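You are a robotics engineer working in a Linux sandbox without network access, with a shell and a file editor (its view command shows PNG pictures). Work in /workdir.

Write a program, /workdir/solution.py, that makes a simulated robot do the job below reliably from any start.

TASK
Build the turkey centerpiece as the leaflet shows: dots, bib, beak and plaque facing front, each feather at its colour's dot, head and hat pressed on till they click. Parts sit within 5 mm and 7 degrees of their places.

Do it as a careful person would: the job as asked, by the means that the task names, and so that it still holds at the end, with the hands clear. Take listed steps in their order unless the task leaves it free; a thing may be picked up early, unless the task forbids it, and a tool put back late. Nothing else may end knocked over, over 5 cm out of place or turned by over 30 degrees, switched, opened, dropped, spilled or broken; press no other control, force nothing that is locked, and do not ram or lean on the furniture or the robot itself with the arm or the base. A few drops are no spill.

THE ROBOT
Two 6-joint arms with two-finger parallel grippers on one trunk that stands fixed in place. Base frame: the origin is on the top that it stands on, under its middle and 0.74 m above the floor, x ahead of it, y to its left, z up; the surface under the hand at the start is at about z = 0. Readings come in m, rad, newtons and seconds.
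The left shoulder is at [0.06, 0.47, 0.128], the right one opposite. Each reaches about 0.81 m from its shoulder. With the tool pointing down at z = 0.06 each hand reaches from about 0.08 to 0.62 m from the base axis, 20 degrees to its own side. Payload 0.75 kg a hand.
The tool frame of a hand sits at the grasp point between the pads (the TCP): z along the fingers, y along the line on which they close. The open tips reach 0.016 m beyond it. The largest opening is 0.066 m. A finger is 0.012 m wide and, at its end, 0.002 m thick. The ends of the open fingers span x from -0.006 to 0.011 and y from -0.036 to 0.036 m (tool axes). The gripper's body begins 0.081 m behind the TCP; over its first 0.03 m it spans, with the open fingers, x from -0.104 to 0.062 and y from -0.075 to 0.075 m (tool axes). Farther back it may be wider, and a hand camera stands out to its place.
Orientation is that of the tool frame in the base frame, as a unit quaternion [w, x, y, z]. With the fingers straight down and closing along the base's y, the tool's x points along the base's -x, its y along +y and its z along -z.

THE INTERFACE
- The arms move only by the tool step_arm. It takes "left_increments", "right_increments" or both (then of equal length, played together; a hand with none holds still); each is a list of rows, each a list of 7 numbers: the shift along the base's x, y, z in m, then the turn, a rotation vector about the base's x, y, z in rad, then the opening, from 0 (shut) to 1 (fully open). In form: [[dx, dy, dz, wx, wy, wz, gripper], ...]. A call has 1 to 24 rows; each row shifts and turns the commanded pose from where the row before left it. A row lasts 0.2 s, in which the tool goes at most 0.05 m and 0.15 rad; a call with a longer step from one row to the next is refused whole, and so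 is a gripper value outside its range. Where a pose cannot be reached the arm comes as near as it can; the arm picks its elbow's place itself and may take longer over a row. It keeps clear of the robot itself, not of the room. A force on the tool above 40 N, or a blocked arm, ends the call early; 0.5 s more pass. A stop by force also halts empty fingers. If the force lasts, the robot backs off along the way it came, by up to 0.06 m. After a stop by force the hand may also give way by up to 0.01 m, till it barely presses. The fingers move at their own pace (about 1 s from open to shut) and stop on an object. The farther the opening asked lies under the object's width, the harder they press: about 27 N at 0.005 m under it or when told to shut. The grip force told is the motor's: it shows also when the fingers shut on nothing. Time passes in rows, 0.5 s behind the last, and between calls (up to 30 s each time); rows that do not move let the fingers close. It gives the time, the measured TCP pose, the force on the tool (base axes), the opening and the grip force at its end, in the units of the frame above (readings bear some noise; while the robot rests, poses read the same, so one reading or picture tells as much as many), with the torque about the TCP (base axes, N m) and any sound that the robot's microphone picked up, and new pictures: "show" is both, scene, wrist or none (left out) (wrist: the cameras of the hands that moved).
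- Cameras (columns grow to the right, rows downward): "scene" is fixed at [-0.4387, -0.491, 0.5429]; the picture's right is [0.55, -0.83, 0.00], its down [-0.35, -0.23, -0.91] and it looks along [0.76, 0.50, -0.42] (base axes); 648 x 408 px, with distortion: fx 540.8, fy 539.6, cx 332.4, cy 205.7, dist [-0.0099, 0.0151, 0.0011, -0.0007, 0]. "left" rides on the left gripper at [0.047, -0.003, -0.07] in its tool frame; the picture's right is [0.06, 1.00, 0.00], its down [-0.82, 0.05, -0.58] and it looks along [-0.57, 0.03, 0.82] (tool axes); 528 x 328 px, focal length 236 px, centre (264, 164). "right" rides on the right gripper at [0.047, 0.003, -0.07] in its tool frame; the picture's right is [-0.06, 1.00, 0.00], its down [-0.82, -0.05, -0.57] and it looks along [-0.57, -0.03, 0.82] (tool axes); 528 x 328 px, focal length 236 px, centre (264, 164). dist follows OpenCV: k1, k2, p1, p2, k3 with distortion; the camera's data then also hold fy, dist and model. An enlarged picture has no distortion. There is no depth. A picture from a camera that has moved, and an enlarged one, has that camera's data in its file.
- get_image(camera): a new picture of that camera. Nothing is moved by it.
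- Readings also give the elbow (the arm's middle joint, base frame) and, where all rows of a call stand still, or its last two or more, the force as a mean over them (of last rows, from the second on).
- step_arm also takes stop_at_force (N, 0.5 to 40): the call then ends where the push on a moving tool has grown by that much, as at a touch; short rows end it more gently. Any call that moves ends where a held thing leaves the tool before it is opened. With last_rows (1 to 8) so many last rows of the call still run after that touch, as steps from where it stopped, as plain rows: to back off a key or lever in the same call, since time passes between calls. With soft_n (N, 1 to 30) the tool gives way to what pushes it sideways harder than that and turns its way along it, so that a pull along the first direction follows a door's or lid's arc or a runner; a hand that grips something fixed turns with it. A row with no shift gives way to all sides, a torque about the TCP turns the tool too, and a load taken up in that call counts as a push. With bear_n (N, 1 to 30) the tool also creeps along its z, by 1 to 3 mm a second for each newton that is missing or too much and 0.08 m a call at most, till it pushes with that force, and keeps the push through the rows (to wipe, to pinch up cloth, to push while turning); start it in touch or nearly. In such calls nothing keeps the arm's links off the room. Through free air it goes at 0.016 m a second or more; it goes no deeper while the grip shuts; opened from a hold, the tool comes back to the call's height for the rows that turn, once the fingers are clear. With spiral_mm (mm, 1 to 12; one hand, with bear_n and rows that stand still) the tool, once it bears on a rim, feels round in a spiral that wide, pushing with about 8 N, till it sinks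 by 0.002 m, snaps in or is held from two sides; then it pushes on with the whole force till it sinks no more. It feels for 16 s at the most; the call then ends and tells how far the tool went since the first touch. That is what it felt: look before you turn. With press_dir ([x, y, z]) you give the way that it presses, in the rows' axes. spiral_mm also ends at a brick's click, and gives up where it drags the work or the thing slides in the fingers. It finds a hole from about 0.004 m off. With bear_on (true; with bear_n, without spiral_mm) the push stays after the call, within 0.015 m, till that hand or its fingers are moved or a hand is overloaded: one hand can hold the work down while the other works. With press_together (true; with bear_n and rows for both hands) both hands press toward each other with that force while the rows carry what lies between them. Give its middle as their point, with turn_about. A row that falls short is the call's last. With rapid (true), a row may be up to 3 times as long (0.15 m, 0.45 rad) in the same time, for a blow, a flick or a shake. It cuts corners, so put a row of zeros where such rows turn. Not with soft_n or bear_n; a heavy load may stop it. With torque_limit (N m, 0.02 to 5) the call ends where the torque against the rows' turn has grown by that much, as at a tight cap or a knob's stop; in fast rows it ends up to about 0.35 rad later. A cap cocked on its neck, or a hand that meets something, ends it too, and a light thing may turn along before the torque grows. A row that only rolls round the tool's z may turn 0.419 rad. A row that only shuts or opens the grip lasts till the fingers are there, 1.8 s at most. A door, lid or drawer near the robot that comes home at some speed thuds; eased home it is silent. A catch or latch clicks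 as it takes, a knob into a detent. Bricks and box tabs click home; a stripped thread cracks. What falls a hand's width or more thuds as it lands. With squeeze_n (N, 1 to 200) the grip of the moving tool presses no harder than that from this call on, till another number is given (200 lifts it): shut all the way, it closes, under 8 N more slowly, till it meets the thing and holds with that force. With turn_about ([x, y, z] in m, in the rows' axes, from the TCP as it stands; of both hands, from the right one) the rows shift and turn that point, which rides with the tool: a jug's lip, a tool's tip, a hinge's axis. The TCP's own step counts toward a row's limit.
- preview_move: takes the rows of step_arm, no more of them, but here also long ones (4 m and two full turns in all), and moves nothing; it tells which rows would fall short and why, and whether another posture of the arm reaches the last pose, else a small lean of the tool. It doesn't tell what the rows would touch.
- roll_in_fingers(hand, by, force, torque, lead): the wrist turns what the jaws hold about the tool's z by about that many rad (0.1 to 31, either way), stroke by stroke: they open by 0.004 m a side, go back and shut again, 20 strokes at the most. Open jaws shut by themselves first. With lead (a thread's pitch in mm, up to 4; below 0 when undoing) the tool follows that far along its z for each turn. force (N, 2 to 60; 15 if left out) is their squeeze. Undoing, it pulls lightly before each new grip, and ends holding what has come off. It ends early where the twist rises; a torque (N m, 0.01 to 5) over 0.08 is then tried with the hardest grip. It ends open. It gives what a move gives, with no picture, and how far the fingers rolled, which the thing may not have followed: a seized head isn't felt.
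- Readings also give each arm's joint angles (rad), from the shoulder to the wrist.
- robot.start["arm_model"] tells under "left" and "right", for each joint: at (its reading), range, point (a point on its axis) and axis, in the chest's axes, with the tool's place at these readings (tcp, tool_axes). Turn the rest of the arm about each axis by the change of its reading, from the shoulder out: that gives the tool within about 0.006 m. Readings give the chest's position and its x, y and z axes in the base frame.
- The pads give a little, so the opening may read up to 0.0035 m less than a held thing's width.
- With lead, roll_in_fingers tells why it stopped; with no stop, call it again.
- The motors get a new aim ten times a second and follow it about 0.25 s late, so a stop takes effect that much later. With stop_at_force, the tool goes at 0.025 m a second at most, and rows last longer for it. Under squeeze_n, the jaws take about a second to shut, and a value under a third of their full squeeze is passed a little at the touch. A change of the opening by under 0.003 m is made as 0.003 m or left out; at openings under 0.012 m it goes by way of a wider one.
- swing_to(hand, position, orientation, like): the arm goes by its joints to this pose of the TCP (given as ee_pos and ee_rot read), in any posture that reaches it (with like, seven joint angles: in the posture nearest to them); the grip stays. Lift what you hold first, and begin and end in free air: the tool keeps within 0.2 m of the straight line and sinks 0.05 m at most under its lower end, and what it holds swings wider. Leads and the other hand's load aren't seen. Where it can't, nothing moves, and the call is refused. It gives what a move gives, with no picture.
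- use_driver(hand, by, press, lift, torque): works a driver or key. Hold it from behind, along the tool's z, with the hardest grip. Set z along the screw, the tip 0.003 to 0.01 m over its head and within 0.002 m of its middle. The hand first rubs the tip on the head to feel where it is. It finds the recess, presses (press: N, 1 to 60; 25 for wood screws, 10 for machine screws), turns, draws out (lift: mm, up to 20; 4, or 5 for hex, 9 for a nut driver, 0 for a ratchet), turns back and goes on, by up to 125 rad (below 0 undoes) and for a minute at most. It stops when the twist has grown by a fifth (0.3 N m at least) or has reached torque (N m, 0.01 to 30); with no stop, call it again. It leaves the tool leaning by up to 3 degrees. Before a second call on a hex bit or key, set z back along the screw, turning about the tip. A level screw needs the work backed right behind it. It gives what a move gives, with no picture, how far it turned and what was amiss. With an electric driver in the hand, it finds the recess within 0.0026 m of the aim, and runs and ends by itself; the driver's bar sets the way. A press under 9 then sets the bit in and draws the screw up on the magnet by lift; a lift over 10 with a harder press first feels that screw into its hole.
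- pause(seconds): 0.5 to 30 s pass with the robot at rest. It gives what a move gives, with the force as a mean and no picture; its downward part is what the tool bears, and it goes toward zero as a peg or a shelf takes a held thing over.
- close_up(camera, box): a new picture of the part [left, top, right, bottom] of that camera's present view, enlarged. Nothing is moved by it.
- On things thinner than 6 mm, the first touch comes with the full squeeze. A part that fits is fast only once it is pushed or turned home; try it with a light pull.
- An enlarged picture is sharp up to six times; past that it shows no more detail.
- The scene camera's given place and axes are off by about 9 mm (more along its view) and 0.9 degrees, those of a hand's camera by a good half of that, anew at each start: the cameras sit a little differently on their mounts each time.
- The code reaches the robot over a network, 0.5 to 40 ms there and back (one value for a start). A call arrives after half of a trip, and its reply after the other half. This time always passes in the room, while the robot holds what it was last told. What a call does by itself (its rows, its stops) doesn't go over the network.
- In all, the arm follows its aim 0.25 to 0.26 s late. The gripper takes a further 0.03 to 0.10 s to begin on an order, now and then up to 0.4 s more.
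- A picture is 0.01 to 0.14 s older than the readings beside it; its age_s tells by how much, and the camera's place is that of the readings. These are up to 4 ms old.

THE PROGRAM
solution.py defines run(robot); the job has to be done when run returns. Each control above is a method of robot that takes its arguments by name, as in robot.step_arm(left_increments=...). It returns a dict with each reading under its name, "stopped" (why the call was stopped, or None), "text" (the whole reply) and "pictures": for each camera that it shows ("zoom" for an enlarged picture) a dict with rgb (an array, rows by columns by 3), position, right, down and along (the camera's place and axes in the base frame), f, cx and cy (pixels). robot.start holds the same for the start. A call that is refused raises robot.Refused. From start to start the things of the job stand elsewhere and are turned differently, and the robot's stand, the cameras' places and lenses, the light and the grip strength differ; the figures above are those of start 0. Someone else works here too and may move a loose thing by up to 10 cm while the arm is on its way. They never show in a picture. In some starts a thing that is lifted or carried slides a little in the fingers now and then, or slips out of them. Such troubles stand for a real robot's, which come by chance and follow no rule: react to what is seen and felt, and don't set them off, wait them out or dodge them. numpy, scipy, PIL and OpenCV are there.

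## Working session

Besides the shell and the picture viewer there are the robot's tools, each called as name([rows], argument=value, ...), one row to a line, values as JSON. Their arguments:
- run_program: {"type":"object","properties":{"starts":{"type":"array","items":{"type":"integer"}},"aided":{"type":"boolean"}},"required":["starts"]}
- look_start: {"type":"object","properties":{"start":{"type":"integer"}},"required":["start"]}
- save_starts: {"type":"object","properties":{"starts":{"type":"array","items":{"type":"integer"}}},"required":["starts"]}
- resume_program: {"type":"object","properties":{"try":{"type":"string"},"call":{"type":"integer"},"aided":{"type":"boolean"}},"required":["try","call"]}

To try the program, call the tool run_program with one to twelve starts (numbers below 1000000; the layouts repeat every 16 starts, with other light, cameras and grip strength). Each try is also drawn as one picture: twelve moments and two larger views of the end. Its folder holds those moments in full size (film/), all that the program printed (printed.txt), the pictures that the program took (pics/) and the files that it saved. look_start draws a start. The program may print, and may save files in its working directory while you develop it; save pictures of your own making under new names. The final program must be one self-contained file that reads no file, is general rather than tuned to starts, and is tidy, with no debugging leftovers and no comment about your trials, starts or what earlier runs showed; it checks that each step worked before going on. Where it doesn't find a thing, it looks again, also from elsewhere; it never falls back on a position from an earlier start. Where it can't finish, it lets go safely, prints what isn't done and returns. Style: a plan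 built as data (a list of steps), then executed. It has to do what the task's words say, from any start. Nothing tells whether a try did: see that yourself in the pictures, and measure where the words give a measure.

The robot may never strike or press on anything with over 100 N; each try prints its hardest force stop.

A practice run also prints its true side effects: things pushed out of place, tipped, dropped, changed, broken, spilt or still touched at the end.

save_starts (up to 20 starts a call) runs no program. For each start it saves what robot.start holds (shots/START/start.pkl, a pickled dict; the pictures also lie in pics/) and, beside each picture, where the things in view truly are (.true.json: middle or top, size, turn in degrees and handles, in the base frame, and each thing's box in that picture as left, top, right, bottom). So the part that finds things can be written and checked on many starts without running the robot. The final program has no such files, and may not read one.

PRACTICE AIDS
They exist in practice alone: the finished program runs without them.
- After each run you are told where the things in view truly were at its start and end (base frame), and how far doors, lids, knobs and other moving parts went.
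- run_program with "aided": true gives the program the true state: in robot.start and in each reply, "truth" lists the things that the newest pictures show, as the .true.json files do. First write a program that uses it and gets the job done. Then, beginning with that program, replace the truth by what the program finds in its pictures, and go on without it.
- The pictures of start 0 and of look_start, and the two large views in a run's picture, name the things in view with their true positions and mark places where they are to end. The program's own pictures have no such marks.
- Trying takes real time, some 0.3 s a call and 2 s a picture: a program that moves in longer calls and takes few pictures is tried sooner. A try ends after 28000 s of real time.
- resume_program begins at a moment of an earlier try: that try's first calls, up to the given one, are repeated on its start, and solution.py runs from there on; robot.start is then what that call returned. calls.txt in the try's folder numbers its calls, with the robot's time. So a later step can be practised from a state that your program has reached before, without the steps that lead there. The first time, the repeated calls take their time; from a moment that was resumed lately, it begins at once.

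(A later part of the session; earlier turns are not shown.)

```bash
cd /workdir && cat src/72_handling.py src/78_plinth.py
```

```text
# ---------------------------------------------------------------- taking, moving and letting go

def recheck(room, arm, thing, doubt):
    """Corrects a standing thing's pose by a look from where the arm is.
    A feather can only lean in the holder, so that is fitted first."""
    holder = room.things["holder"]
    shown = [thing, holder] if thing.base is holder else [thing]
    view = room.look(arm, np.vstack([carry(each.pose, each.shape.points) for each in shown]), 20)
    if holder in shown and refit(room, view, holder, upright(doubt, 1 * DEG, 0.7 * doubt)):
        doubt = 1 * MM
    if not refit(room, view, thing, leaning(thing, doubt) if thing.kind == "feather" else upright(doubt, 3 * DEG)):
        for each in shown:
            each.forget()
        raise Setback(f"the {thing.name} is not where it was")


def approach(room, arm, thing, tool, opening):
    """Brings the fingers to just short of a tool pose, given in the thing's frame, looking on the way."""
    room.park(arm.partner)
    arm.open_to(opening)
    room.go(arm, arm.reach(stand_off(thing.pose @ tool)))
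    recheck(room, arm, thing, 4 * MM)
    arm.settle(stand_off(thing.pose @ tool), within=6 * MM)
    arm.glide(way_in(thing.pose @ tool)[1])
    recheck(room, arm, thing, 1.5 * MM)


def take(room, arm, thing, grip):
    """Shuts the fingers on a thing, and makes sure by their opening that they have it."""
    approach(room, arm, thing, grip.pose, grip.gape)
    arm.settle(thing.pose @ grip.pose)
    arm.open_to(0)
    arm.held, arm.hold, base = thing, grip, thing.base
    if base is None:
        thing.home = thing.pose
    thing.put(arm.pose @ inverse(grip.pose), arm)
    if not arm.grips:
        let_go(arm, base)
        raise Setback(f"the fingers did not close on the {thing.name}")


def lift(arm):
    """Draws the held part straight out of whatever it stands in."""
    arm.glide(shift(*arm.held.pose[:3, 2] * lift_height(arm.held)) @ arm.pose)


def rock(arm, pose, angle):
    """Takes the held part to a pose, and rocks it all round about its foot."""
    poses = [pose @ turn(bearing(way, 0), min(way / 3, 1) * angle) for way in np.arange(0, 13, 0.5)]
    arm.follow([arm.reach(stop @ inverse(arm.held.local)) for stop in [*poses, pose]], touching=True)


def still_stands(room, arm, thing):
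    view = room.look(arm, carry(thing.pose, thing.shape.points))
    doubt = shaky(view, thing.pose, 1.5 * MM, 0.4 * DEG) + upright(1 * MM, 0.5 * DEG)
    return room.sight(view, thing, doubt).support > 0.8


def draw_feather(room, arm):
    """Draws a feather out of the holder, upright so that it doesn't jam; rocks the holder off if it comes along."""
    feather, holder = arm.held, room.things["holder"]
    in_slot = feather.pose @ shift(z=SLOT_MIDDLE)
    feather.home = shift(z=in_slot[2, 3] - SLOT_MIDDLE) @ level(in_slot)
    if apart(feather.pose, feather.home)[1] > 3 * DEG:
        arm.glide(feather.home @ arm.hold.pose, 2.5 * MM, touching=True)
    lift(arm)
    raised, shaken = arm.pose, 0
    while shaken < 3 and not still_stands(room, arm, holder):
        arm.glide(shift(z=-18 * MM) @ raised, 4 * MM, touching=True)
        rock(arm, feather.pose, 5 * DEG)
        arm.glide(raised, 4 * MM, touching=True)
        shaken += 1
    if shaken:
        holder.forget()
        raise Setback(f"the holder may have come along with the {feather.name}")


def level_ways(arm, goal):
    """Ways to a posture, as poses of the held part; those that keep it low and upright come first."""
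    start, postures = arm.held.pose, sweep(arm.joints, goal, 16 * MM)
    track = np.array([arm.tool_at(joints) @ arm.held.local for joints in postures])
    end, tilts = track[-1], np.array([offset(level(pose), pose)[3:] for pose in track])
    climb = np.minimum(end[2, 3], end[2, 3] + 60 * MM - np.linalg.norm(track[:, :2, 3] - end[:2, 3], axis=1))
    bend = np.outer(np.sin(np.linspace(0, np.pi, len(track))), np.cross(unit(end[:3, 3] - start[:3, 3]), EZ))
    ways = itertools.product(range(50, 180, 20), range(-150, 151, 50), (0, 0.35, 0.7))
    for height, bulge, slant in sorted(ways, key=lambda way: way[0] + abs(way[1]) / 4 + 100 * way[2]):
        shares = np.clip(1.3 - travel(postures, goal) / (100 * MM), slant, 1)
        steps = np.c_[bulge * MM * bend + np.outer(np.maximum(height * MM, climb), EZ), shares[:, None] * tilts]
        poses = [nudge(level(pose), step) for step, pose in zip(steps, track)]
        yield between(start, poses[0], 12 * MM) + poses[1:] + between(poses[-1], end, 12 * MM)


def bring(room, arm, tool):
    """Carries the held part through free air to a tool pose; low and upright, if it is one that can stand."""
    goal, hold = arm.reach(tool), inverse(arm.held.local)
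    clear = room.posture_test(arm, goal, 0, 13 * MM)
    for poses in level_ways(arm, goal) if arm.held.kind != "feather" else ():
        path = [arm.joints_for(pose @ hold, -0.04) for pose in poses]
        if all(joints is not None for joints in path) and abs(np.diff([arm.joints, *path], axis=0)).max() < 0.4:
            if all(map(clear, room.random.permutation(path))):
                return arm.follow(np.array(path))
    room.go(arm, goal)


def draw_back(arm):
    for tool in way_in(arm.pose)[1::-1]:
        arm.glide(tool)


def let_go(arm, base=None):
    """Opens the fingers, leaves what they held to its new base, and draws back."""
    thing, arm.held = arm.held, None
    thing.put(thing.pose, base)
    arm.open_to(arm.hold.gape)
    draw_back(arm)


def set_down(room, arm, pose):
    """Stands the held part at a pose, and lets go."""
    thing = arm.held
    tool = pose @ inverse(thing.local)
    bring(room, arm, shift(z=lift_height(thing) + 10 * MM) @ tool)
    arm.settle(shift(z=lift_height(thing) - 22 * MM) @ tool)
    arm.glide(shift(z=-2 * MM) @ tool, 2.5 * MM, touching=True, push=1)
    if thing.pose[2, 3] > pose[2, 3] + 7 * MM:
        raise Setback(f"something is in the way of putting the {thing.name} down")
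    let_go(arm)
    thing.put(pose)


def free_places(room, thing):
    """Poses on the table, picked at random, that leave room all round the thing; the nearest first."""
    obstacles, skin = Obstacles(room.standing([thing])), thing.shape.skin
    places = [shift(x, y) @ turn(EZ, yaw)
              for x, y, yaw in room.random.uniform((0.15, -0.4, -np.pi), (0.5, 0.3, np.pi), (1000, 3))]
    for place in sorted(places, key=lambda place: np.dot(apart(place, thing.pose), (1, 0.06))):
        if (obstacles.gap(carry(shift(z=30 * MM) @ place, skin)) > 29 * MM
                and obstacles.gap(carry(place, skin[skin[:, 2] > 15 * MM])) > 15 * MM):
            yield place


def put_back(room, arm, elsewhere=False):
    """Stands the held part where it came from, or else at a free place."""
    thing = arm.held
    if thing.kind == "feather" and not elsewhere:
        return set_down(room, arm, thing.home)
    for place in itertools.chain([] if elsewhere else [thing.home], free_places(room, thing)):
        if best_of(room, thing, [(arm, arm.hold, way_in(shift(z=5 * MM) @ place @ inverse(thing.local)))]):
            return set_down(room, arm, place)
    raise Setback(f"there is no place to put the {thing.name} down")


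def empty_hands(room):
    for arm in room.arms:
        if arm.held:
            put_back(room, arm, elsewhere=room.setbacks > 3)


def stopover(room, thing, goals, depth):
    """A way to carry a part to a free place on the table from which a hand can take it on to one of the goals."""
    for place in free_places(room, thing):
        if best_of(room, thing, ways_to_carry(room, thing, place, goals, depth)):
            option = best_of(room, thing, ways_to_carry(room, thing, thing.pose, [place], 0))
            if option:
                return option
    raise Setback(f"no hand can carry the {thing.name} to its place")


def pick_up(room, thing, goals, depth):
    """Takes a part by a hold that lets it be set at one of the goals. Returns the arm and that goal."""
    if thing.base in room.arms:
        arm = thing.base
        eases = [arm.ease(goal @ inverse(thing.local)) for goal in goals]
        if max(eases) > 0 and room.setbacks != 3:
            return arm, goals[np.argmax(eases)]
        put_back(room, arm)
    for _ in range(3):
        direct = best_of(room, thing, ways_to_carry(room, thing, thing.pose, goals, depth))
        if direct is None and thing.kind == "feather":
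            break
        arm, grip, _, goal = direct or stopover(room, thing, goals, depth)
        in_holder = thing.base is room.things["holder"]
        take(room, arm, thing, grip)
        draw_feather(room, arm) if in_holder else lift(arm)
        if direct:
            return arm, goal
        set_down(room, arm, goal)
    raise Setback(f"no hand can carry the {thing.name} to its place")


# ---------------------------------------------------------------- turning the plinth to where it can be worked on

def rim_of(thing):
    """Points all round the sides of a block."""
    corners = oblong(*thing.shape.points[:, :2].max(0) / MM, z=20)
    return np.vstack([np.linspace(a, b, 40) for a, b in zip(corners, np.roll(corners, -1, 0))])


def workable(room, pose):
    """Whether every part that is still to come could be brought into its seat if the plinth stood at this pose."""
    plinth, kept = room.things["plinth"], {thing: (thing.base, thing.local) for thing in room.things.values()}
    plinth.put(pose)
    try:
        for seat in [seat for seat in SEATS if not room.things[seat.part].rides_on(plinth)]:
            part, goals = room.things[seat.part], seat.goals(room)
            start = part.pose if part.kind == "feather" else goals[0]
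            if not best_of(room, part, ways_to_carry(room, part, start, goals, seat.depth)):
                return False
            part.put(goals[0], room.things[seat.base])
        return True
    finally:
        for thing, (base, local) in kept.items():
            thing.base, thing.local = base, local


def work_places(room):
    """Free poses for the plinth, the handiest first: its back to the left arm, and near to both arms."""
    plinth, shoulder = room.things["plinth"], room.arms[0].shoulder[:2, 3]
    obstacles, rim = Obstacles(room.standing(room.load_of(plinth))), rim_of(plinth)
    places = itertools.product(np.arange(0.42, 0.58, 0.01), np.arange(-77, -46, 2), np.arange(-10, 11, 5))

    def awkwardness(place):
        distance, azimuth, angle = place
        return max(distance - 0.49, 0.3 * (0.49 - distance)) + (0.08 * abs(azimuth + 59) + 0.11 * abs(angle)) * DEG

    for distance, azimuth, angle in sorted(places, key=awkwardness):
        pose = shift(*(shoulder + distance * bearing(azimuth * DEG, 0)[:2])) @ turn(EZ, (azimuth + 90 + angle) * DEG)
        if obstacles.gap(carry(pose, rim)) > 12 * MM:
            yield pose


def slide_path(room, thing, goal):
    """Poses along a clear way over the table from the thing's place to the goal, or None."""
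    obstacles, start, rim = Obstacles(room.standing(room.load_of(thing))), level(thing.pose), rim_of(thing)
    ends = np.array([[*pose[:2, 3], heading(pose)] for pose in (start, goal)])
    ends[1, 2] = ends[0, 2] + offset(start, goal)[5]
    wanted = min(11 * MM, obstacles.gap(carry(start, rim)) - 1 * MM)
    for boldness in np.linspace(0.2 * min(room.setbacks, 1), 1, 600):
        stops = np.array([ends[0], *ends + room.random.normal(size=(2, 3)) * [0.06, 0.06, 0.3] * boldness, ends[1]])
        if boldness > 0.5 and room.random.random() < 0.5:
            stops[2:, 2] -= 2 * np.pi * np.sign(ends[1, 2] - ends[0, 2])
        path = [shift(x, y) @ turn(EZ, yaw) for a, b in zip(stops, stops[1:])
                for x, y, yaw in np.linspace(a, b, int(np.linalg.norm((b - a) * [1, 1, 0.13]) / (8 * MM)) + 2)[1:]]
        if all(obstacles.gap(carry(pose, rim)) > wanted for pose in room.random.permutation(path)):
            return path
    return None


def slide(room, thing, path):
    """Slides a thing along as much of the path as one hold allows."""
    obstacles = Obstacles(room.standing(room.load_of(thing)))

    def stretch(arm, grip):
        postures = []
        for tool in [stand_off(thing.pose @ grip.pose)] + [pose @ grip.pose for pose in path]:
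            joints = arm.joints_for(tool, 0.06)
            if joints is None or arm.margins(joints, obstacles, grip.gape)[0] < 6 * MM:
                break
            if postures and abs(joints - postures[-1]).max() > 1 or arm.joints_for(stand_off(tool), 0.03) is None:
                break
            postures.append(joints)
        return postures[1:]

    holds = [(arm, grip, stretch(arm, grip)) for arm in room.arms for grip in GRIPS[thing.kind]
             if best_of(room, thing, [(arm, grip, way_in(thing.pose @ grip.pose))])]
    if not any(postures for _, _, postures in holds):
        raise Setback(f"no hand can slide the {thing.name}")
    arm, grip, postures = max(holds, key=lambda hold: len(hold[2]) * (1 - hold[1].fault / 3 + room.whim() / 3))
    take(room, arm, thing, grip)
    try:
        arm.follow(np.array(postures), touching=True)
        end = path[len(postures) - 1]
        miss = offset(level(thing.pose), end)
        arm.glide(nudge(end, miss) @ grip.pose, touching=True)
    finally:
        let_go(arm)
        thing.put(level(thing.pose))


def is_near(pose, other, distance, angle):
    return other is not None and np.all(np.array(apart(pose, other)) < (distance, angle))


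def place_plinth(room):
    """Sees to it that the plinth stands where all of its seats are within reach, sliding it stretch by stretch."""
    plinth = room.things["plinth"]
    find_missing(room)
    if is_near(plinth.pose, room.work_place, 30 * MM, 12 * DEG):
        return
    empty_hands(room)
    if len(room.load_of(plinth)) > 1 and workable(room, plinth.pose):
        room.work_place = plinth.pose
        return
    places = (pose for pose in itertools.islice(work_places(room), 120) if workable(room, pose))
    for goal in itertools.islice(places, 25):
        for _ in range(5):
            path = slide_path(room, plinth, goal)
            if path is None or is_near(plinth.pose, goal, 16 * MM, 7 * DEG):
                break
            slide(room, plinth, path)
            confirm_plinth(room, go_and_see(room, plinth, plinth.pose, []))
        if path and workable(room, plinth.pose):
            room.work_place = plinth.pose
            return
    raise Setback("the plinth cannot be brought to a place where it can be worked on")
```

```bash
cd /workdir && cat src/50_arm.py src/60_room.py
```

```text
# ---------------------------------------------------------------- one arm

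UPPER_LENGTH, FORE_LENGTH, HAND_LENGTH = 0.30585, 0.3, 0.1997
WIDE_OPEN = 66 * MM
ROOMY = 18 * MM
JOINT_LIMITS = np.array([[-2.2, -1.2, 0.0, -2.9, 0.25, -2.95], [2.2, 1.36, 2.6, 2.9, 2.13, 2.95]])
# How far a joint trails its command: by friction, by more friction under load, and by the load itself.
JOINT_SLACK, LOAD_SLACK, LOAD_DROOP = 0.001 * np.array([[3.6, 2.4, 6, 1.6, 1.6, 3.6], [0, 11.6, 3.3, 14, 0, 0],
                                                        [0, 23, 21, 100, 60, 0]])
JOINT_GIVE = 1 / np.array([100, 230, 230, 50, 90, 10])
JOINT_REACH = np.array([0.5, 0.55, 0.45, 0.2, 0.25, 0.12])
# How far off the readings may be: joint zeros, the arm's base, the camera on its mount.
FLAW_SIZES = np.r_[np.array([0.7, 0.7, 0.7, 2, 2, 2]) * DEG, [3 * MM] * 3, [0.4 * DEG] * 3,
                   [5 * MM] * 3, [0.5 * DEG] * 3]


class Setback(Exception):
    """Something did not go as planned; the step that was under way may be tried afresh."""


class Line:
    """Passes calls on to the robot, and counts the clicks that its microphone picks up."""

    def __init__(self, robot):
        self.robot, self.start, self.clicks = robot, robot.start, 0

    def call(self, control, **arguments):
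        try:
            reply = getattr(self.robot, control)(**arguments)
        except self.robot.Refused as refusal:
            raise Setback(f"{control} was refused: {refusal}") from refusal
        self.clicks += any(sound in str(reply.get("heard")) for sound in ("snap", "click"))
        return reply


def link_poses(joints):
    """Poses of upper arm, forearm and tool, seen from the shoulder."""
    upper = turn(EZ, joints[0]) @ turn(EY, joints[1])
    fore = upper @ shift(z=UPPER_LENGTH) @ turn(EY, joints[2]) @ turn(EZ, joints[3])
    tool = fore @ shift(z=FORE_LENGTH) @ turn(EY, joints[4]) @ turn(EZ, joints[5]) @ shift(z=HAND_LENGTH)
    return upper, fore, tool


def vertical_levers(joints):
    """Each joint's levers for upright forces: at the fingertips, and summed over the links that it bears."""
    upper, fore, tool = link_poses(joints)
    hinges = np.array([0 * EZ] * 2 + [fore[:3, 3]] * 2 + [carry(fore, FORE_LENGTH * EZ)] * 2)
    axes = np.array([EZ, upper[:3, 1], upper[:3, 1], fore[:3, 2], fore[:3, 1], tool[:3, 2]])
    places = (carry(tool, [3 * MM, 0, 12 * MM]), carry(tool, [-0.01, 0, -0.12]),
              carry(fore, 0.15 * EZ), carry(upper, 0.2 * EZ))
    tip, hand, forearm, upper_arm = ((np.cross(place - hinges, EZ) * axes).sum(1) for place in places)
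    return tip, hand + forearm * [0, 1, 1, 0, 0, 0] + upper_arm * [0, 1, 0, 0, 0, 0]


def joint_angles(tool):
    """The elbow-up joint angles for a tool pose seen from the shoulder; a straight elbow if it is too far."""
    wrist = tool[:3, 3] - HAND_LENGTH * tool[:3, 2]
    bend = (wrist @ wrist - UPPER_LENGTH ** 2 - FORE_LENGTH ** 2) / (2 * UPPER_LENGTH * FORE_LENGTH)
    waist, elbow = np.arctan2(wrist[1], wrist[0]), np.arccos(np.clip(bend, -1, 1))
    shoulder = (np.arctan2(np.hypot(*wrist[:2]), wrist[2])
                - np.arctan2(FORE_LENGTH * np.sin(elbow), UPPER_LENGTH + FORE_LENGTH * np.cos(elbow)))
    rest = (turn(EZ, waist) @ turn(EY, shoulder + elbow)).T @ tool
    return np.array([waist, shoulder, elbow, np.arctan2(rest[1, 2], rest[0, 2]),
                     np.arccos(np.clip(rest[2, 2], -1, 1)), np.arctan2(rest[2, 1], -rest[2, 0])])


def leeway(joints):
    """How far the joints are from their limits, the elbow from stretching,
    the hand from folding onto the forearm, and the wrist from coming over the shoulder."""
    stretching = max(joints[2] - 0.4, 0.2 * (joints[2] - 0.4))
    folding = 2.1 - 0.35 * (abs(joints[5]) - 1.5) - joints[4]
    overhead = np.sin(joints[1]) + np.sin(joints[1] + joints[2]) - 0.25
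    return min((joints - JOINT_LIMITS[0]).min(), (JOINT_LIMITS[1] - joints).min(), stretching, folding, overhead)


def travel(joints, other):
    """A rough measure, in metres, of how far the arm moves between two postures."""
    return np.linalg.norm((other - joints) * JOINT_REACH, axis=-1)


def sweep(joints, other, spacing):
    return np.linspace(joints, other, int(travel(joints, other) / spacing) + 2)[1:]


class Arm:
    """One arm: where its tool truly is, what it holds, and how to move it in spite of its soft joints."""

    def __init__(self, line, side):
        self.line, self.side, self.partner = line, side, None
        start = line.start
        self.shoulder = shift(*np.add(start["chest position"], start["arm_model"][side]["point"][1]))
        self.read(start)
        picture = start["pictures"][side]
        axes = Rotation.from_matrix(np.c_[picture["right"], picture["down"], picture["along"]]).as_matrix()
        self.given_mount = inverse(self.shoulder @ link_poses(self.joints)[2]) @ frame(axes, picture["position"])
        self.set_flaws(np.zeros(len(FLAW_SIZES)))
        self.aim, self.sag = self.joints, np.zeros(6)
        self.grip = min(self.opening / WIDE_OPEN, 1.0)
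        self.rest = np.array([0.25 * np.sign(self.shoulder[1, 3]), -0.2, 1.45, 0, 1.5, 0])
        self.gains = None
        self.held = self.hold = None

    def set_flaws(self, flaws):
        self.flaws, self.zeros = flaws, flaws[:6]
        self.base, self.mount = nudge(self.shoulder, flaws[6:12]), nudge(self.given_mount, flaws[12:])

    def read(self, reply):
        w, x, y, z = reply[f"{self.side}_ee_rot"]
        tool = frame(Rotation.from_quat([x, y, z, w]).as_matrix(), reply[f"{self.side}_ee_pos"])
        self.joints = joint_angles(inverse(self.shoulder) @ tool)
        self.opening = reply[f"{self.side}_opening"]

    def take_command(self):
        """Gives the robot a known pose to count the later steps from; the hand must be in free air."""
        self.aim = self.joints + LOAD_DROOP * vertical_levers(self.joints)[1]
        tool = self.shoulder @ link_poses(self.aim)[2]
        orientation = np.roll(Rotation.from_matrix(tool[:3, :3]).as_quat(), 1).tolist()
        self.read(self.line.call("swing_to", hand=self.side, position=tool[:3, 3].tolist(), orientation=orientation))
        self.sag = np.zeros(6)

    def tool_at(self, joints):
        return self.base @ link_poses(joints + self.zeros)[2]

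    @property
    def pose(self):
        return self.tool_at(self.joints)

    @property
    def grips(self):
        """Whether the fingers stand as far apart as the hold needs."""
        return max(self.hold.width - 5 * MM, 0.4 * self.hold.width) < self.opening < self.hold.width + 3 * MM

    def joints_for(self, pose, spare=0.0):
        """The readings at which the tool truly has this pose, or None if it is out of reach."""
        joints = joint_angles(inverse(self.base) @ pose) - self.zeros
        return joints if leeway(joints) > spare else None

    def ease(self, pose):
        return leeway(joint_angles(inverse(self.base) @ pose) - self.zeros)

    def reach(self, pose):
        joints = self.joints_for(pose, -0.04)
        if joints is None:
            raise Setback(f"the {self.side} arm cannot reach that far")
        return joints

    def parts(self, joints=None, opening=None):
        """The arm's hand, forearm and upper arm as (shape, pose)."""
        upper, fore, tool = self.base @ link_poses((self.joints if joints is None else joints) + self.zeros)
        hand = hand_shape(round(self.opening if opening is None else opening, 4))
        return [(hand, tool), (FOREARM, fore), (UPPER_ARM, upper)]

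    def margins(self, joints, obstacles, opening):
        """How near the arm and what it holds come to the obstacles in a posture, and how low they reach."""
        upper, fore, tool = self.base @ link_poses(joints + self.zeros)
        hand = [PALM_POINTS, *finger_points(FINGER_POINTS, opening)]
        if self.held:
            hand.append(carry(self.held.local, self.held.shape.skin))
        points = np.r_[carry(tool, np.vstack(hand)), carry(fore, FOREARM.skin)]
        return obstacles.gap(np.r_[points, carry(upper, UPPER_ARM.skin)]), points[:, 2].min()

    def is_clear(self, joints, obstacles, floor):
        gap, lowest = self.margins(joints, obstacles, WIDE_OPEN)
        return gap > ROOMY and lowest > floor

    def send(self, aims):
        """Commands a list of postures as rows of tool steps."""
        rows = []
        for aim in aims:
            step = offset(link_poses(self.aim)[2], link_poses(aim)[2])
            count = int(max(np.linalg.norm(step[:3]) / 0.048, np.linalg.norm(step[3:]) / 0.145)) + 1
            rows += [[*map(float, step / count), float(self.grip)]] * count
            self.aim = aim
        for first in range(0, len(rows), 24):
            reply = self.line.call("step_arm", **{f"{self.side}_increments": rows[first:first + 24]})
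            self.read(reply)
            self.partner.read(reply)
            if reply["stopped"] or "out of reach" in reply["text"]:
                self.aim, self.sag = self.joints, np.zeros(6)
                raise Setback(f"the {self.side} arm was stopped: {reply['stopped'] or 'out of reach'}")

    def follow(self, path, touching=False, push=0.0):
        """Moves through postures, ready to press straight down with push newtons on what it meets.
        Each joint is led by its slack, which is given back at the end."""
        stops = np.array([self.joints, *path, path[-1], path[-1]])
        steps = np.diff(stops[:-2], axis=0)
        ways = np.sign([steps[0], *steps, steps[-1], 0 * steps[-1]]) * (abs(steps).sum(0) > 0.0007)
        tips, loads = np.swapaxes([vertical_levers(joints) for joints in stops], 0, 1)
        lead = ways * (JOINT_SLACK + LOAD_SLACK * abs(loads)) + LOAD_DROOP * loads - JOINT_GIVE * tips * push
        self.send(stops + lead + self.sag)
        if not touching:
            if travel(self.joints, path[-1]) > 35 * MM:
                raise Setback(f"the {self.side} arm did not get to where it was sent")
            self.sag = self.sag + (path[-1] - self.joints) / 2

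    def glide(self, pose, spacing=8 * MM, **options):
        """Moves the tool straight to a pose."""
        self.follow(np.array([self.reach(stop) for stop in between(self.pose, pose, spacing)]), **options)

    def settle(self, pose, within=1 * MM, tries=5):
        for _ in range(tries):
            distance, angle = apart(self.pose, pose)
            if max(distance, 0.1 * angle) < within:
                break
            self.glide(pose)

    def open_to(self, opening):
        if self.grip != min(opening / WIDE_OPEN, 1.0):
            self.grip = min(opening / WIDE_OPEN, 1.0)
            self.send([self.aim] * 3)


# ---------------------------------------------------------------- what is where, and how to get there

TALLEST_THING, TALLEST_TURKEY, TALLEST_PART = 0.27, 0.21, 0.135
TABLE_COLOUR = np.array([0.47, 0.53, 0.57])


class Thing:
    """Something on the table. It may ride on a base: another thing, or the arm that holds it."""

    def __init__(self, name, shape):
        self.name, self.kind, self.shape = name, name.split()[-1], shape
        self.base = self.local = self.last_seen = self.home = None
        self.clicked = False

    @property
    def known(self):
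        return self.local is not None and (not isinstance(self.base, Thing) or self.base.known)

    @property
    def pose(self):
        return self.local if self.base is None else self.base.pose @ self.local

    @property
    def middle(self):
        return carry(self.pose, self.shape.centre)

    def put(self, pose, base=None):
        self.base, self.local = base, pose if base is None else inverse(base.pose) @ pose

    def forget(self):
        self.last_seen = self.pose if self.known else self.last_seen
        self.base, self.local, self.clicked = None, None, False

    def rides_on(self, other):
        return self is other or isinstance(self.base, Thing) and self.base.rides_on(other)


class Room:
    """All that is known about the table and the arms, and the means to move about and to look."""

    def __init__(self, robot):
        self.line = Line(robot)
        self.arms = [Arm(self.line, "left"), Arm(self.line, "right")]
        self.arms[0].partner, self.arms[1].partner = self.arms[::-1]
        shapes = {"plinth": plinth_shape(), "leaflet": leaflet_shape(), "holder": holder_shape(),
                  "fan": fan_shape(), "body": body_shape(), "plaque": plaque_shape(), "head": head_shape(),
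                  "hat": hat_shape(), **{f"{colour} feather": feather_shape(colour) for colour in COLOURS}}
        self.things = {name: Thing(name, shape) for name, shape in shapes.items()}
        self.random = np.random.default_rng(0)
        self.calibrated, self.work_place, self.setbacks = False, None, 0

    @property
    def floor(self):
        """The height above which nothing unknown can stand."""
        if not (self.things["plinth"].known and self.things["leaflet"].known):
            return TALLEST_THING
        lost = [thing.last_seen for thing in self.things.values() if not thing.known and thing.last_seen is not None]
        return TALLEST_TURKEY if any(pose[2, 3] > 15 * MM for pose in lost) else TALLEST_PART

    @property
    def free_arms(self):
        return [arm for arm in self.arms if not arm.held]

    def whim(self):
        """A random term for a merit, so that other choices are made once a step has failed."""
        return 0.15 * min(self.setbacks, 2) * self.random.normal()

    def load_of(self, thing):
        """The thing and all that rides on it."""
        return [other for other in self.things.values() if other.rides_on(thing)]

    def standing(self, without=()):
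        """The robot's fixed parts and the known things, as (shape, pose)."""
        fixed = [(POLE, np.eye(4))] + [(ARM_BASE, shift(*arm.shoulder[:2, 3])) for arm in self.arms]
        return fixed + [(thing.shape, thing.pose) for thing in self.things.values()
                        if thing.known and thing not in without]

    def scenery(self, without=()):
        return self.standing(without) + self.arms[0].parts() + self.arms[1].parts()

    def obstacles(self, arm, without=()):
        return Obstacles(self.standing([arm.held, *without]) + arm.partner.parts())

    def posture_test(self, arm, goal, floor, roomy=ROOMY):
        """A test for postures on the arm's way to the goal: whether they leave room, and keep above the floor.
        Near both ends it asks for less."""
        obstacles, ends = self.obstacles(arm), np.array([arm.joints, goal])
        end_margins = np.array([arm.margins(joints, obstacles, arm.opening) for joints in ends])
        least_leeway = min(0.02, *map(leeway, ends)) - 0.02

        def clear(joints):
            wanted = (end_margins + np.outer(travel(ends, joints), [0.15, 0.3])).min(0)
            wanted = np.minimum(wanted, [roomy, floor]) - [1.5 * MM, 10 * MM]
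            return leeway(joints) > least_leeway and np.all(arm.margins(joints, obstacles, arm.opening) > wanted)

        return clear

    def route(self, arm, goal):
        """Postures to pass through on a clear way to the goal, or None. It keeps high where it can."""
        if arm.margins(goal, self.obstacles(arm), arm.opening)[0] <= 0:
            return None
        clear = self.posture_test(arm, goal, self.floor)

        def free(joints, other):
            return all(map(clear, self.random.permutation(sweep(joints, other, 10 * MM))))

        trees, stop = ([[arm.joints]], [[goal]]), arm.joints
        for count in range(3000):
            mine, theirs = trees[count % 2], trees[1 - count % 2]
            way = mine[int(len(mine) * self.random.random() ** 0.5)]
            if count:
                stride = self.random.normal(size=6) * [0.4, 0.4, 0.5, 0.4, 0.5, 0.3] - [0, 0.5, 0, 0, 0, 0]
                stop = way[-1] + stride * self.random.uniform(0.2, 1) ** 2
                if leeway(stop) < 0.02 or not free(way[-1], stop):
                    continue
                mine.append(way + [stop])
            nearest = min(theirs, key=lambda other: travel(other[-1], stop))
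            if free(stop, nearest[-1]):
                return shortened((mine[-1] + nearest[::-1])[::-1 if count % 2 else 1], free)
        return None

    def go(self, arm, goal):
        """Takes the arm to a posture through free air; the other arm makes way if it has to."""
        stops = self.route(arm, goal)
        if stops is None:
            self.drive(arm.partner, self.route(arm.partner, arm.partner.rest) or [arm.partner.joints])
            stops = self.route(arm, goal)
        if stops is None:
            raise Setback(f"there is no clear way for the {arm.side} arm")
        self.drive(arm, stops)

    def drive(self, arm, stops):
        legs = [[*sweep(a, b, 28 * MM), b] for a, b in zip(stops, stops[1:])]
        if travel(stops[0], stops[-1]) > 3 * MM:
            arm.follow(np.vstack(legs)[:-1])

    def peer(self, arm, goal):
        """Takes an empty hand to a posture to look from, and spreads its fingers out of the view."""
        self.go(arm, goal)
        arm.open_to(WIDE_OPEN)

    def rise(self, arm):
        """Lifts the hand above everything on the table by the shoulder alone."""
        joints = arm.joints
        while arm.tool_at(joints)[2, 3] < TALLEST_THING + 0.05 and joints[1] > JOINT_LIMITS[0, 1]:
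            joints = joints - [0, 0.02, 0, 0, 0, 0]
        with suppress(Setback):
            self.drive(arm, [arm.joints, joints])
        arm.take_command()

    def park(self, arm):
        if travel(arm.joints, arm.rest) > 15 * MM:
            self.go(arm, arm.rest)

    def viewpoints(self, arm, target, distances, elevations):
        """Postures in which the arm's camera looks at the target from these distances and elevations."""
        found, to_tool = [], inverse(arm.mount)
        for distance, elevation, azimuth in itertools.product(distances, elevations, range(0, 360, 20)):
            away = bearing(azimuth * DEG, elevation * DEG)
            camera = pointing(-away, EZ, target + distance * away)
            found += [arm.joints_for(camera @ turn(EZ, roll * DEG) @ to_tool, 0.08) for roll in range(0, 360, 45)]
        return [joints for joints in found if joints is not None]

    def clear_postures(self, arm, postures, also=(), floor=None):
        """Those of the postures that leave room to all that stands, one by one."""
        obstacles = Obstacles(self.standing() + list(also))
        return (joints for joints in postures if arm.is_clear(joints, obstacles, floor or self.floor))

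    def bare_view(self, arm, joints=None):
        """The arm's whole view with no picture in it, for working out what it would show."""
        parts = arm.parts() if joints is None else arm.parts(joints, WIDE_OPEN)
        return View(self.line.start["pictures"][arm.side], parts[0][1] @ arm.mount, arms=parts + arm.partner.parts())

    def look(self, arm, points=None, margin=8):
        """A new picture from the arm's camera, enlarged about the points if they are given."""
        whole = self.bare_view(arm)
        if points is None:
            picture = self.line.call("get_image", camera=arm.side)["pictures"][arm.side]
        else:
            pixels = np.clip(whole.project(points)[0], 0, whole.size)
            size = np.clip((np.ptp(pixels, axis=0) + 2 * margin) / whole.size, 1 / 5, 1).max() * whole.size
            corner = np.clip((pixels.max(0) + pixels.min(0) - size) / 2, 0, whole.size - size)
            region = [int(edge) for edge in (*corner, *(corner + size))]
            picture = self.line.call("close_up", camera=arm.side, box=region)["pictures"]["zoom"]
        if arm.gains is None:
            arm.gains = self.white_balance(View(picture, whole.camera))
        return View(picture, whole.camera, arm.gains, whole.arms)

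    def white_balance(self, view):
        """The gains that give the table top, the bluest thing below the camera, its own colour."""
        pixels = pixel_grid(view, 4).reshape(-1, 2)
        bare = np.isinf(trace(view, pixels, self.scenery())[0]) & on_table(view.table_points(pixels, 0))
        colours = view.colours(pixels[bare][None], 1.5)[0]
        blueness = colours[:, 2] / (colours[:, 0] + 0.05)
        low, high = np.percentile(blueness, [60, 90])
        return TABLE_COLOUR / np.median(colours[(blueness >= low) & (blueness <= high)], axis=0)

    def sight(self, view, thing, cov, pose=None):
        """Fits a thing to a view. The head's outline doesn't show how it is turned, so its beak is sought first."""
        pose, others = thing.pose if pose is None else pose, self.scenery([thing])
        found = fit(view, thing.shape, pose, cov, others)
        if thing.kind != "head":
            return found
        turned, sure = face_front(view, thing.shape, found.pose, others, 90)
        if sure:
            faced = fit(view, thing.shape, pose @ inverse(found.pose) @ turned,
                        cov + spread(0, [0, 0, 4 * DEG], pose[:3, :3]), others)
            if faced.support > found.support + (0.04 if apart(turned, found.pose)[1] > 35 * DEG else -0.04):
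                return faced
        return replace(found, noise=found.noise + spread(0, [0, 0, 30 * DEG], pose[:3, :3]))


def shortened(stops, free):
    """The way without those stops that can be passed by."""
    kept, at = [stops[0]], 0
    while at < len(stops) - 1:
        at = next((far for far in range(len(stops) - 1, at + 1, -1) if free(stops[at], stops[far])), at + 1)
        kept.append(stops[at])
    return kept


def on_table(points):
    """Whether points lie over the part of the table that the arms work on."""
    return (points[..., 0] > -0.02) & (points[..., 0] < 0.73) & (abs(points[..., 1]) < 0.58)
```

```bash
cd /workdir && ls runs/036_start1002/film && cat src/80_plan.py src/30_shapes.py && cat dev/hooks.py dev/full.py
```

```text
00_0s.png
01_40s.png
02_78s.png
03_127s.png
04_190s.png
05_275s.png
06_430s.png
07_594s.png
08_776s.png
09_912s.png
10_1072s.png
11_1192s.png


# ---------------------------------------------------------------- the plan, and carrying it out

TRIES_PER_STEP = 6


@dataclass
class Step:
    job: str
    action: object
    seat: Seat = None

    def do(self, room):
        self.action(room, self.seat) if self.seat else self.action(room)


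def mend(room, steps):
    """Finds what has been lost, and does afresh those of the steps whose part is no longer in its place."""
    for step in steps:
        if step.seat:
            find_missing(room)
        if step.seat and not step.seat.holds(room):
            empty_hands(room)
            step.do(room)


def inspect(room):
    """Looks the turkey over, part by part."""
    plinth = room.things["plinth"]
    arm = go_and_see(room, plinth, plinth.pose, [], (35, 45), frontal=True)
    confirm_plinth(room, arm)
    for seat in SEATS:
        examine(room, seat, arm)
    amiss = [seat.part for seat in SEATS if not seat.holds(room)]
    if amiss:
        raise Setback("out of place: " + ", ".join(amiss))


def clear_hands(room):
    """Puts down whatever is still held, and takes the hands away from the work."""
    empty_hands(room)
    for arm in room.arms:
        room.park(arm)


PLAN = [
    Step("learn how the arms and cameras err", calibrate),
    Step("find the kit", find_missing),
    Step("turn the plinth to where both hands reach it", place_plinth),
    Step("stand the fan in the plinth", mount, FAN),
    *[Step(f"put the {seat.part} in at its dot", mount, seat) for seat in FEATHERS],
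    Step("stand the body in the plinth", mount, BODY),
    Step("set the head on", mount, HEAD),
    Step("press the head home", press_head, HEAD),
    Step("set the hat on", mount, HAT),
    Step("press the hat home", press_hat, HAT),
    Step("stand the plaque in the plinth", mount, PLAQUE),
    Step("look the turkey over", inspect),
    Step("take the hands away", clear_hands),
]


def free_hands(room):
    """After a setback: notes what has slipped away, and gets the hands out of the work, the empty ones first."""
    for arm in sorted(room.arms, key=lambda arm: arm.held is not None):
        if arm.held and not arm.grips:
            arm.held.forget()
            arm.held = None
        with suppress(Setback):
            if arm.margins(arm.joints, room.obstacles(arm), arm.opening)[0] < 8 * MM:
                lift(arm) if arm.held else draw_back(arm)
        with suppress(Setback):
            arm.take_command()
            if not arm.held and room.calibrated:
                room.park(arm)


def carry_out(room, step, done=()):
    """Does one step, afresh after each setback, once all that was done before holds; tells whether it got done."""
    for room.setbacks in range(TRIES_PER_STEP):
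        try:
            mend(room, done)
            step.do(room)
            return True
        except (Setback, ValueError) as setback:  # the latter comes of a search or a fit with nothing to go by
            print(f"Setback at '{step.job}': {setback}.")
            free_hands(room)
    return False


def run(robot):
    room, done = Room(robot), []
    *building, leaving = PLAN
    for step in building:
        if not carry_out(room, step, done):
            break
        done.append(step)
    undone = building[len(done):]
    if not carry_out(room, leaving):
        undone.append(leaving)
    print("Not done: " + "; ".join(step.job for step in undone) if undone else "The turkey is built.")


# ---------------------------------------------------------------- the kit (each part's front is its -y)

COLOURS = ("purple", "red", "orange", "yellow", "green", "teal", "pink")
HOLDER_SLOTS = [(x * MM, -45 * MM) for x in (-93, -31, 31, 93)] + [(x * MM, 45 * MM) for x in (-62, 0, 62)]
SLOT_MIDDLE = 10 * MM  # above the foot of a feather that stands in it


def fan_spoke(colour):
    """The pose on the fan whose z runs from the hub out through that colour's slot."""
    return shift(z=16 * MM) @ turn(EY, (COLOURS.index(colour) - 3) * 20 * DEG)


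def plinth_shape():
    """Only the rims of its top are gone by, as its foot is lost in its own shadow."""
    holes = [oblong(66.5, 10, 56, 32), oblong(20.5, 14.5, -2, 32), oblong(60.5, 6.5, -60, 32)]
    marks = [Mark(oblong(105, 82, 0, 32), "walnut", "either")]
    marks += [Mark(hole, "walnut", "walnut", hole=True) for hole in holes]
    return Shape([Solid(box((-105, 105), (-82, 82), (0, 32)), "walnut", outlined=False)], marks)


def fan_shape(radius=66, hub=16, half=9.3, slot=(6.8, 4.5), dot=(54.4, 6.05)):
    angle = np.linspace(0, np.pi, 25)
    outline = np.r_[[[radius, 0]], np.c_[radius * np.cos(angle), hub + radius * np.sin(angle)], [[-radius, 0]]]
    marks, tells = [], []
    for colour in COLOURS:
        spoke = fan_spoke(colour)
        face = spoke @ shift(0, -half * MM, dot[0] * MM) @ turn(EX, 90 * DEG)
        marks += [Mark(carry(spoke, oblong(*slot, 0, radius - 0.2)), "beech", "beech", True),
                  Mark(carry(face, ring(dot[1], 0, 16)), colour, "either")]
        tells.append((carry(face, ring(2.5, 0, 4)), -EY, colour))
    return Shape([Solid(slab(outline, half), "beech")], marks, slab_creases(outline, half, "beech"), tells)


def feather_shape(colour, side=((7.5, 24.5), (12.8, 54.5), (15.5, 85), (14.4, 100.6), (9.4, 113.1), (2.7, 119)),
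                  half=3.7, quill=(5.45, 3.75), tip=(3.7, 3, 2)):
    outline = np.array([*side, *[(-x, z) for x, z in side[::-1]]])
    stem = np.r_[oblong(*tip[:2]), oblong(*quill, 0, tip[2]), oblong(*quill, 0, side[0][1])]
    return Shape([Solid(slab(outline, half), colour), Solid(stem, "peg")], [], slab_creases(outline, half, colour))


def peg(bottom, top):
    return Solid(lathe([(2.5, bottom), (2.5, top - 1), (1.5, top)], 12), "peg")


def body_shape(belly=((16, 12.5), (22.1, 18.8), (25.6, 35), (24.8, 47.5), (21, 55.4), (16.4, 64), (9.6, 73)),
               neck=(9.6, 83.8), wing=(25.4, 39.1, 4.35, 14.8, 19.4), bib=(-21.5, 37.3, 13.85, 4.8, 17.2)):
    foot, creases = block(40, 28, 12.5, "foot")
    solids = [Solid(lathe(belly), "brown"), Solid(lathe([(neck[0], 70), neck]), "brown"), foot, peg(80, 91),
              Solid(ellipsoid((0, *bib[:2]), bib[2:]), "cream")]
    solids += [Solid(ellipsoid((sign * wing[0], 0, wing[1]), wing[2:]), "wing") for sign in (-1, 1)]
    tells = [(box((x,), (-25,), (bib[1] + z,)), unit(np.array([x, -20, z])), "cream")
             for x, z in ring(10, 0, 10)[:, :2] / MM]
    return Shape(solids, [Mark(ring(*neck), "brown", "brown")], creases, tells)


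def head_shape(middle=16, radius=19, collar=(6, 35.7), top=42.5, beak=(5.2, 28.8, 16), eye=(24, 22.2, 4.2, 2)):
    cone = np.r_[ring(beak[0], 17, 12), ring(0.4, beak[1], 6)]
    angle = np.linspace(np.arccos(middle / radius), np.pi - 0.1, 16)
    ball = lathe(zip(radius * np.sin(angle), middle - radius * np.cos(angle)), 32)
    forward = shift(z=beak[2] * MM) @ turn(EX, 90 * DEG)
    solids = [Solid(ball, "face"), Solid(lathe([(collar[0], 30), collar]), "face"),
              peg(34, top), Solid(carry(forward, cone), "beak"),
              Solid(ellipsoid((3, -18, 8.5), (2.5, 2.5, 5), 12), "any", outlined=False)]
    marks = []
    for sign in (-1, 1):
        socket = shift(z=middle * MM) @ turn(EZ, sign * eye[0] * DEG) @ turn(EX, (90 - eye[1]) * DEG)
        marks += [Mark(carry(socket, ring(eye[2], radius - 0.3, 12)), "white", "face"),
                  Mark(carry(socket, ring(eye[3], radius + 0.2, 12)), "black", "white")]
    tells = [(point[None], unit(point - carry(forward, 15 * MM * EZ)), "beak")
             for point in carry(forward, lathe([(3, 20), (1.9, 23), (0.7, 26)], 6))]
    return Shape(solids, marks, [], tells)


def hat_shape(brim=(21, 2.4), band=(13.8, 13.15, 9), crown=(11.75, 26.4)):
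    solids = [Solid(lathe([(brim[0], 0), brim], 32), "black"),
              Solid(lathe([(band[0], brim[1]), band[1:]], 32), "gold"),
              Solid(lathe([band[1:], crown], 32), "black")]
    return Shape(solids)


def plaque_shape():
    solid, creases = block(120, 12, 36, "cream")
    letters = [(box(np.arange(x - 7, x + 7, 0.5), (-6,), (23,)), -EY, "ink") for x in range(-45, 46, 15)]
    return Shape([solid], [], creases, letters)


def holder_shape():
    solid, creases = block(236, 130, 26, "pine")
    return Shape([solid], [], creases)


def leaflet_shape(front=-96, top=(56, 265), back=97):
    board = np.r_[box((-210, 210), (front, front + 3), (0,)), box((-210, 210), (top[0], top[0] + 3), top[1:])]
    stand = np.r_[box((-205, 205), (front + 10, back), (0,)), box((-205, 205), top[:1], (top[1] - 30,))]
    return Shape([Solid(board, "paper"), Solid(stand, "any", outlined=False)])


# ---------------------------------------------------------------- the robot's own parts

def finger_piece(*levels):
    """Part of the +y finger, from cross-sections (z, least x, most x, inner y, outer y)."""
    return np.vstack([box(level[1:3], level[3:], level[:1]) for level in levels])


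TIP_END, TIP_ROOT = (16, -1.6, 8.2, -0.15, 1.4), (-12, -11.5, 14.1, 2.55, 12.7)
FINGER = Shape([Solid(finger_piece(TIP_END, TIP_ROOT), "finger"),
                Solid(finger_piece((-12, -11.7, 14.3, 2.3, 13), (-52, -29, 29, 3, 23), (-81, -22, 22, 3, 23)),
                      "finger", outlined=False)])
PALM = Shape(Solid(box(*span), "finger", outlined=False) for span in (
    ((-24, 24), (-76, 76), (-114, -81)), ((24, 64), (-10, 10), (-92, -66)),
    ((-106, -50), (-28, 28), (-146, -92)), ((-50, 28), (-28, 28), (-200, -114))))
FOREARM = Shape([Solid(lathe([(30, -35), (48, 0), (50, 320), (28, 350)], 10), "finger", outlined=False)])
UPPER_ARM = Shape([Solid(box((-70, 25), (-32, 32), (120, 330)), "finger", outlined=False)])
ARM_BASE = Shape([Solid(lathe([(112, 0), (112, 12), (75, 80), (60, 165)], 12), "finger", outlined=False)])
POLE = Shape([Solid(lathe([(55, 0), (55, 50), (40, 110)], 12), "finger", outlined=False),
              Solid(np.r_[ring(32, 60, 8), ring(45, 700, 8) - 0.18 * EX], "finger", outlined=False)])
PALM_POINTS, FINGER_POINTS = (np.vstack([solid.skin(min(solid.radius / 4, 7 * MM)) for solid in shape.solids])
                              for shape in (PALM, FINGER))


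def finger_points(points, opening):
    """Points of one finger, placed on both fingers of a hand that stands so far open."""
    return [(points + EY * opening / 2) * [1, sign, 1] for sign in (1, -1)]


@lru_cache(maxsize=64)
def hand_shape(opening):
    fingers = [Solid(points, solid.paint, solid.outlined)
               for solid in FINGER.solids for points in finger_points(solid.points, opening)]
    return Shape(fingers + PALM.solids)


# ======== dev hooks
import pickle, time
np.set_printoptions(precision=2, suppress=True, linewidth=220)
DEV = dict(views=[], calls=0, truth={}, log=[], t0=time.time())
NAMES = {'turkey plinth':'plinth','tail fan':'fan','turkey body':'body','turkey head':'head','pilgrim hat':'hat','thanks plaque':'plaque','feather holder':'holder','turkey leaflet':'leaflet'}
LOG = open('dev.txt', 'w')
def say(*a):
    print('[%d]' % DEV['calls'], *a, file=LOG, flush=True)
def note_truth(r):
    for t in r.get('truth', []) or []:
        DEV['truth'][NAMES.get(t['name'], t['name'])] = t
class Spy:
    def __init__(s, robot):
        s.r = robot; s.start = DEV["start"] = robot.start; s.Refused = robot.Refused; note_truth(robot.start)
    def __getattr__(s, n):
        f = getattr(s.r, n)
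        def call(**a):
            r = f(**a); DEV['calls'] += 1; DEV['last'] = r; note_truth(r)
            if 'left_ft_force' in r: DEV['felt'] = r
            DEV['log'].append((n, a, {k: v for k, v in r.items() if k not in ('pictures', 'text')}))
            return r
        return call
def true_pose(name):
    t = DEV['truth'][name]
    P = shift(*t['centre'][:2], t['foot_top_z'][0]) @ turn(EZ, t['yaw'] * DEG)
    return P @ shift(y=5 * MM) if name == 'head' else P
_look = Room.look
def look(self, arm, *a, **k):
    v = _look(self, arm, *a, **k)
    v.rec = dict(call=DEV['calls'], side=arm.side, camera=v.camera, gains=arm.gains, f=v.focal, cx=v.picture['cx'], cy=v.picture['cy'], joints=arm.joints,
                 things={n: t.pose for n, t in self.things.items() if t.known}, arms=[(b.opening, [p for _, p in b.parts()]) for b in self.arms], fits=[],
                 truth=DEV['last'].get('truth'), why=DEV.get('why'))
    DEV['views'].append(v.rec)
    return v
Room.look = look
_sight = Room.sight
def sight(self, view, thing, cov, pose=None):
    f = _sight(self, view, thing, cov, pose); p = thing.pose if pose is None else pose
    view.rec['fits'].append((thing.name, p, cov, f.pose, f.cov, f.support, f.noise)); e = offset(p, f.pose)
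    if not DEV.get('quiet'): say('   sight', thing.name, view.rec['side'], 'sup %.2f' % f.support, e[:3] / MM, e[3:] / DEG)
    return f
Room.sight = sight
_follow=Arm.follow
def follow(arm,path,touching=False,push=0.):
    q0,sag=arm.joints,arm.sag;h=_follow(arm,path,touching,push)
    DEV.setdefault('moves',[]).append(dict(call=DEV['calls'],side=arm.side,q0=q0,path=path,q=arm.joints,sag=sag,touching=touching,held=arm.held and arm.held.kind));return h
Arm.follow=follow
def dump():
    pickle.dump(DEV.get('moves'),open('moves.pkl','wb'))
    pickle.dump(DEV['views'], open('views.pkl', 'wb')); pickle.dump((DEV['log'], DEV['truth']), open('log.pkl', 'wb'))
    say('cpu %.0f s, wall %.0f s' % (time.process_time(), time.time() - DEV['t0']))
run2=run
def run(robot):
    try: run2(Spy(robot))
    except Setback as e: say('SETBACK', e); print('SETBACK', e)
    finally: dump()
# dev: logging around the real program
DEV['quiet']=1
def t2(n):
    t=DEV['truth'].get(n)
    return '%s %s y%s t%s'%(n.split()[0],[round(1000*x) for x in t['centre']],t['yaw'],t['tilt']) if t else ''
def mm(e): return np.r_[e[:3]/MM,e[3:]/DEG].round(1)
def logged(owner,name,after=None,before=None):
    f=owner[name] if isinstance(owner,dict) else getattr(owner,name)
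    def g(*a,**k):
        if before: say(*before(*a,**k))
        try: r=f(*a,**k)
        except Setback as e:
            if not getattr(e,'said',0): say('!! SETBACK in',name,':',e);e.said=1
            raise
        if after: say(*after(r,*a,**k))
        return r
    owner.__setitem__(name,g) if isinstance(owner,dict) else setattr(owner,name,g)
G_=globals()
logged(G_,'carry_out',before=lambda room,step,*a:('== %s'%step.job,'t %.0f cpu %.0f'%(DEV.get('felt',{}).get('t',0),time.process_time())))
logged(G_,'identify',lambda r,room,t,g:(' identify',t.name,g[:2,3],r,'sup %.2f'%(DEV['views'][-1]['fits'][-1][5] if DEV['views'][-1]['fits'] else -1)))
logged(G_,'take',lambda r,room,arm,t,g:(' took',t.name,arm.side,'lean %.0f op %.1f'%(np.degrees(np.arccos(-g.pose[2,2])),arm.opening/MM)))
logged(G_,'recheck',lambda r,room,arm,t,d:('   recheck',*['sup %.2f %s'%(f[5],mm(offset(*f[1:4:2]))) for f in DEV['views'][-1]['fits'][-2:]],'lean %.1f/%s'%(np.degrees(np.arccos(min(1,t.pose[2,2]))),DEV['truth'].get(t.name,{}).get('tilt'))))
logged(G_,'set_down',lambda r,room,arm,p:(' set down',p[:2,3]))
logged(G_,'slide',before=lambda room,t,path:(' slide',len(path),mm(offset(t.pose,path[-1]))[[0,1,5]],'to',path[-1][:2,3]))
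logged(G_,'track_plinth',lambda r,room,arm,*a:('   plinth sup %.2f'%DEV['views'][-1]['fits'][-1][5],mm(offset(*DEV['views'][-1]['fits'][-1][1:4:2]))[[0,1,5]]))
logged(G_,'examine',lambda r,room,seat,*a,**k:(' examine',seat.part,mm(seat.miss(room)),t2(seat.part)))
logged(G_,'bear_down',lambda r,room,arm,tool:(' bear',r,arm.side,mm(offset(tool,arm.pose))[:3]))
logged(Step,'do');logged(G_,'free_hands');logged(G_,'put_back',before=lambda room,arm,**k:(' put back',arm.held.name))
for c in(Seating,PegSeating): logged(c,'insert',lambda r,s:(' insert',s.part.kind,'IN' if r else 'OUT',mm(s.seat.miss(s.room)),t2(s.part.name)))
logged(PegSeating,'base_follows',lambda r,s:('   follows',r,t2(s.base.name)))
logged(PegSeating,'line_up',lambda r,s,*a:('   lined',r,(s.miss/MM).round(1),t2(s.part.name),t2(s.base.name)))
_glook=Gauge.look
def glook(g,arm):
    p=g.part.pose;n=g.looks;_glook(g,arm);R=p[:3,:3];e=offset(p,g.part.pose);F=DEV['views'][-1]['fits']
    say('   cmp',arm.side[0],'sup',*['%.2f'%f[5] for f in F],mm(np.r_[e[:3]@R,e[3:]@R]),'' if g.looks>n else 'UNCOUNTED')
Gauge.look=glook
_dump=dump
def dump():
    try:
        P={'plinth':true_pose('plinth')};T=Room(type('R',(),dict(start=DEV['start']))).things;out=[];bad=0
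        for s in SEATS:
            P[s.part]=G=P[s.base]@s.pose;t=DEV['truth'][s.part];d=(np.array(t['centre'])-carry(G,T[s.part].shape.centre))@G[:3,:3]/MM
            lean=abs(COLOURS.index(s.part.split()[0])-3)*20 if 'feather' in s.part else 0
            y=0 if s.part=='hat' else (t['yaw']-heading(G)/DEG+180/s.turns)%(360/s.turns)-180/s.turns
            ok=np.linalg.norm(d)<5 and abs(y)<7 and abs(t['tilt']-lean)<7;bad+=not ok
            out.append('%s%s %.1f/%.0f/%d'%('' if ok else '**',s.part[:3],np.linalg.norm(d),y,t['tilt']-lean))
        say('VERDICT','BAD' if bad else 'OK',*out);print('BAD' if bad else 'OK',*out)
    except KeyError as e: say('no truth',e)
    _dump()
_bring=bring
def bring(room,arm,tool):
    n=len(DEV['moves']);_bring(room,arm,tool);P=[arm.tool_at(q)@arm.held.local for m in DEV['moves'][n:] if m['side']==arm.side for q in m['path']]
    if P and arm.held.kind!='feather': say(' bring',arm.held.kind,'n',len(P),'z %d'%(1000*np.median([p[2,3] for p in P])),'tilt %d'%np.median([np.degrees(np.arccos(min(1,p[2,2]))) for p in P]))
logged(G_,'still_stands',lambda r,room,arm,base:('   stands',r,*['%.2f'%f[5] for f in DEV['views'][-1]['fits']],mm(offset(*DEV['views'][-1]['fits'][-1][1:4:2])),t2(base.name),t2(arm.held.name)))
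```

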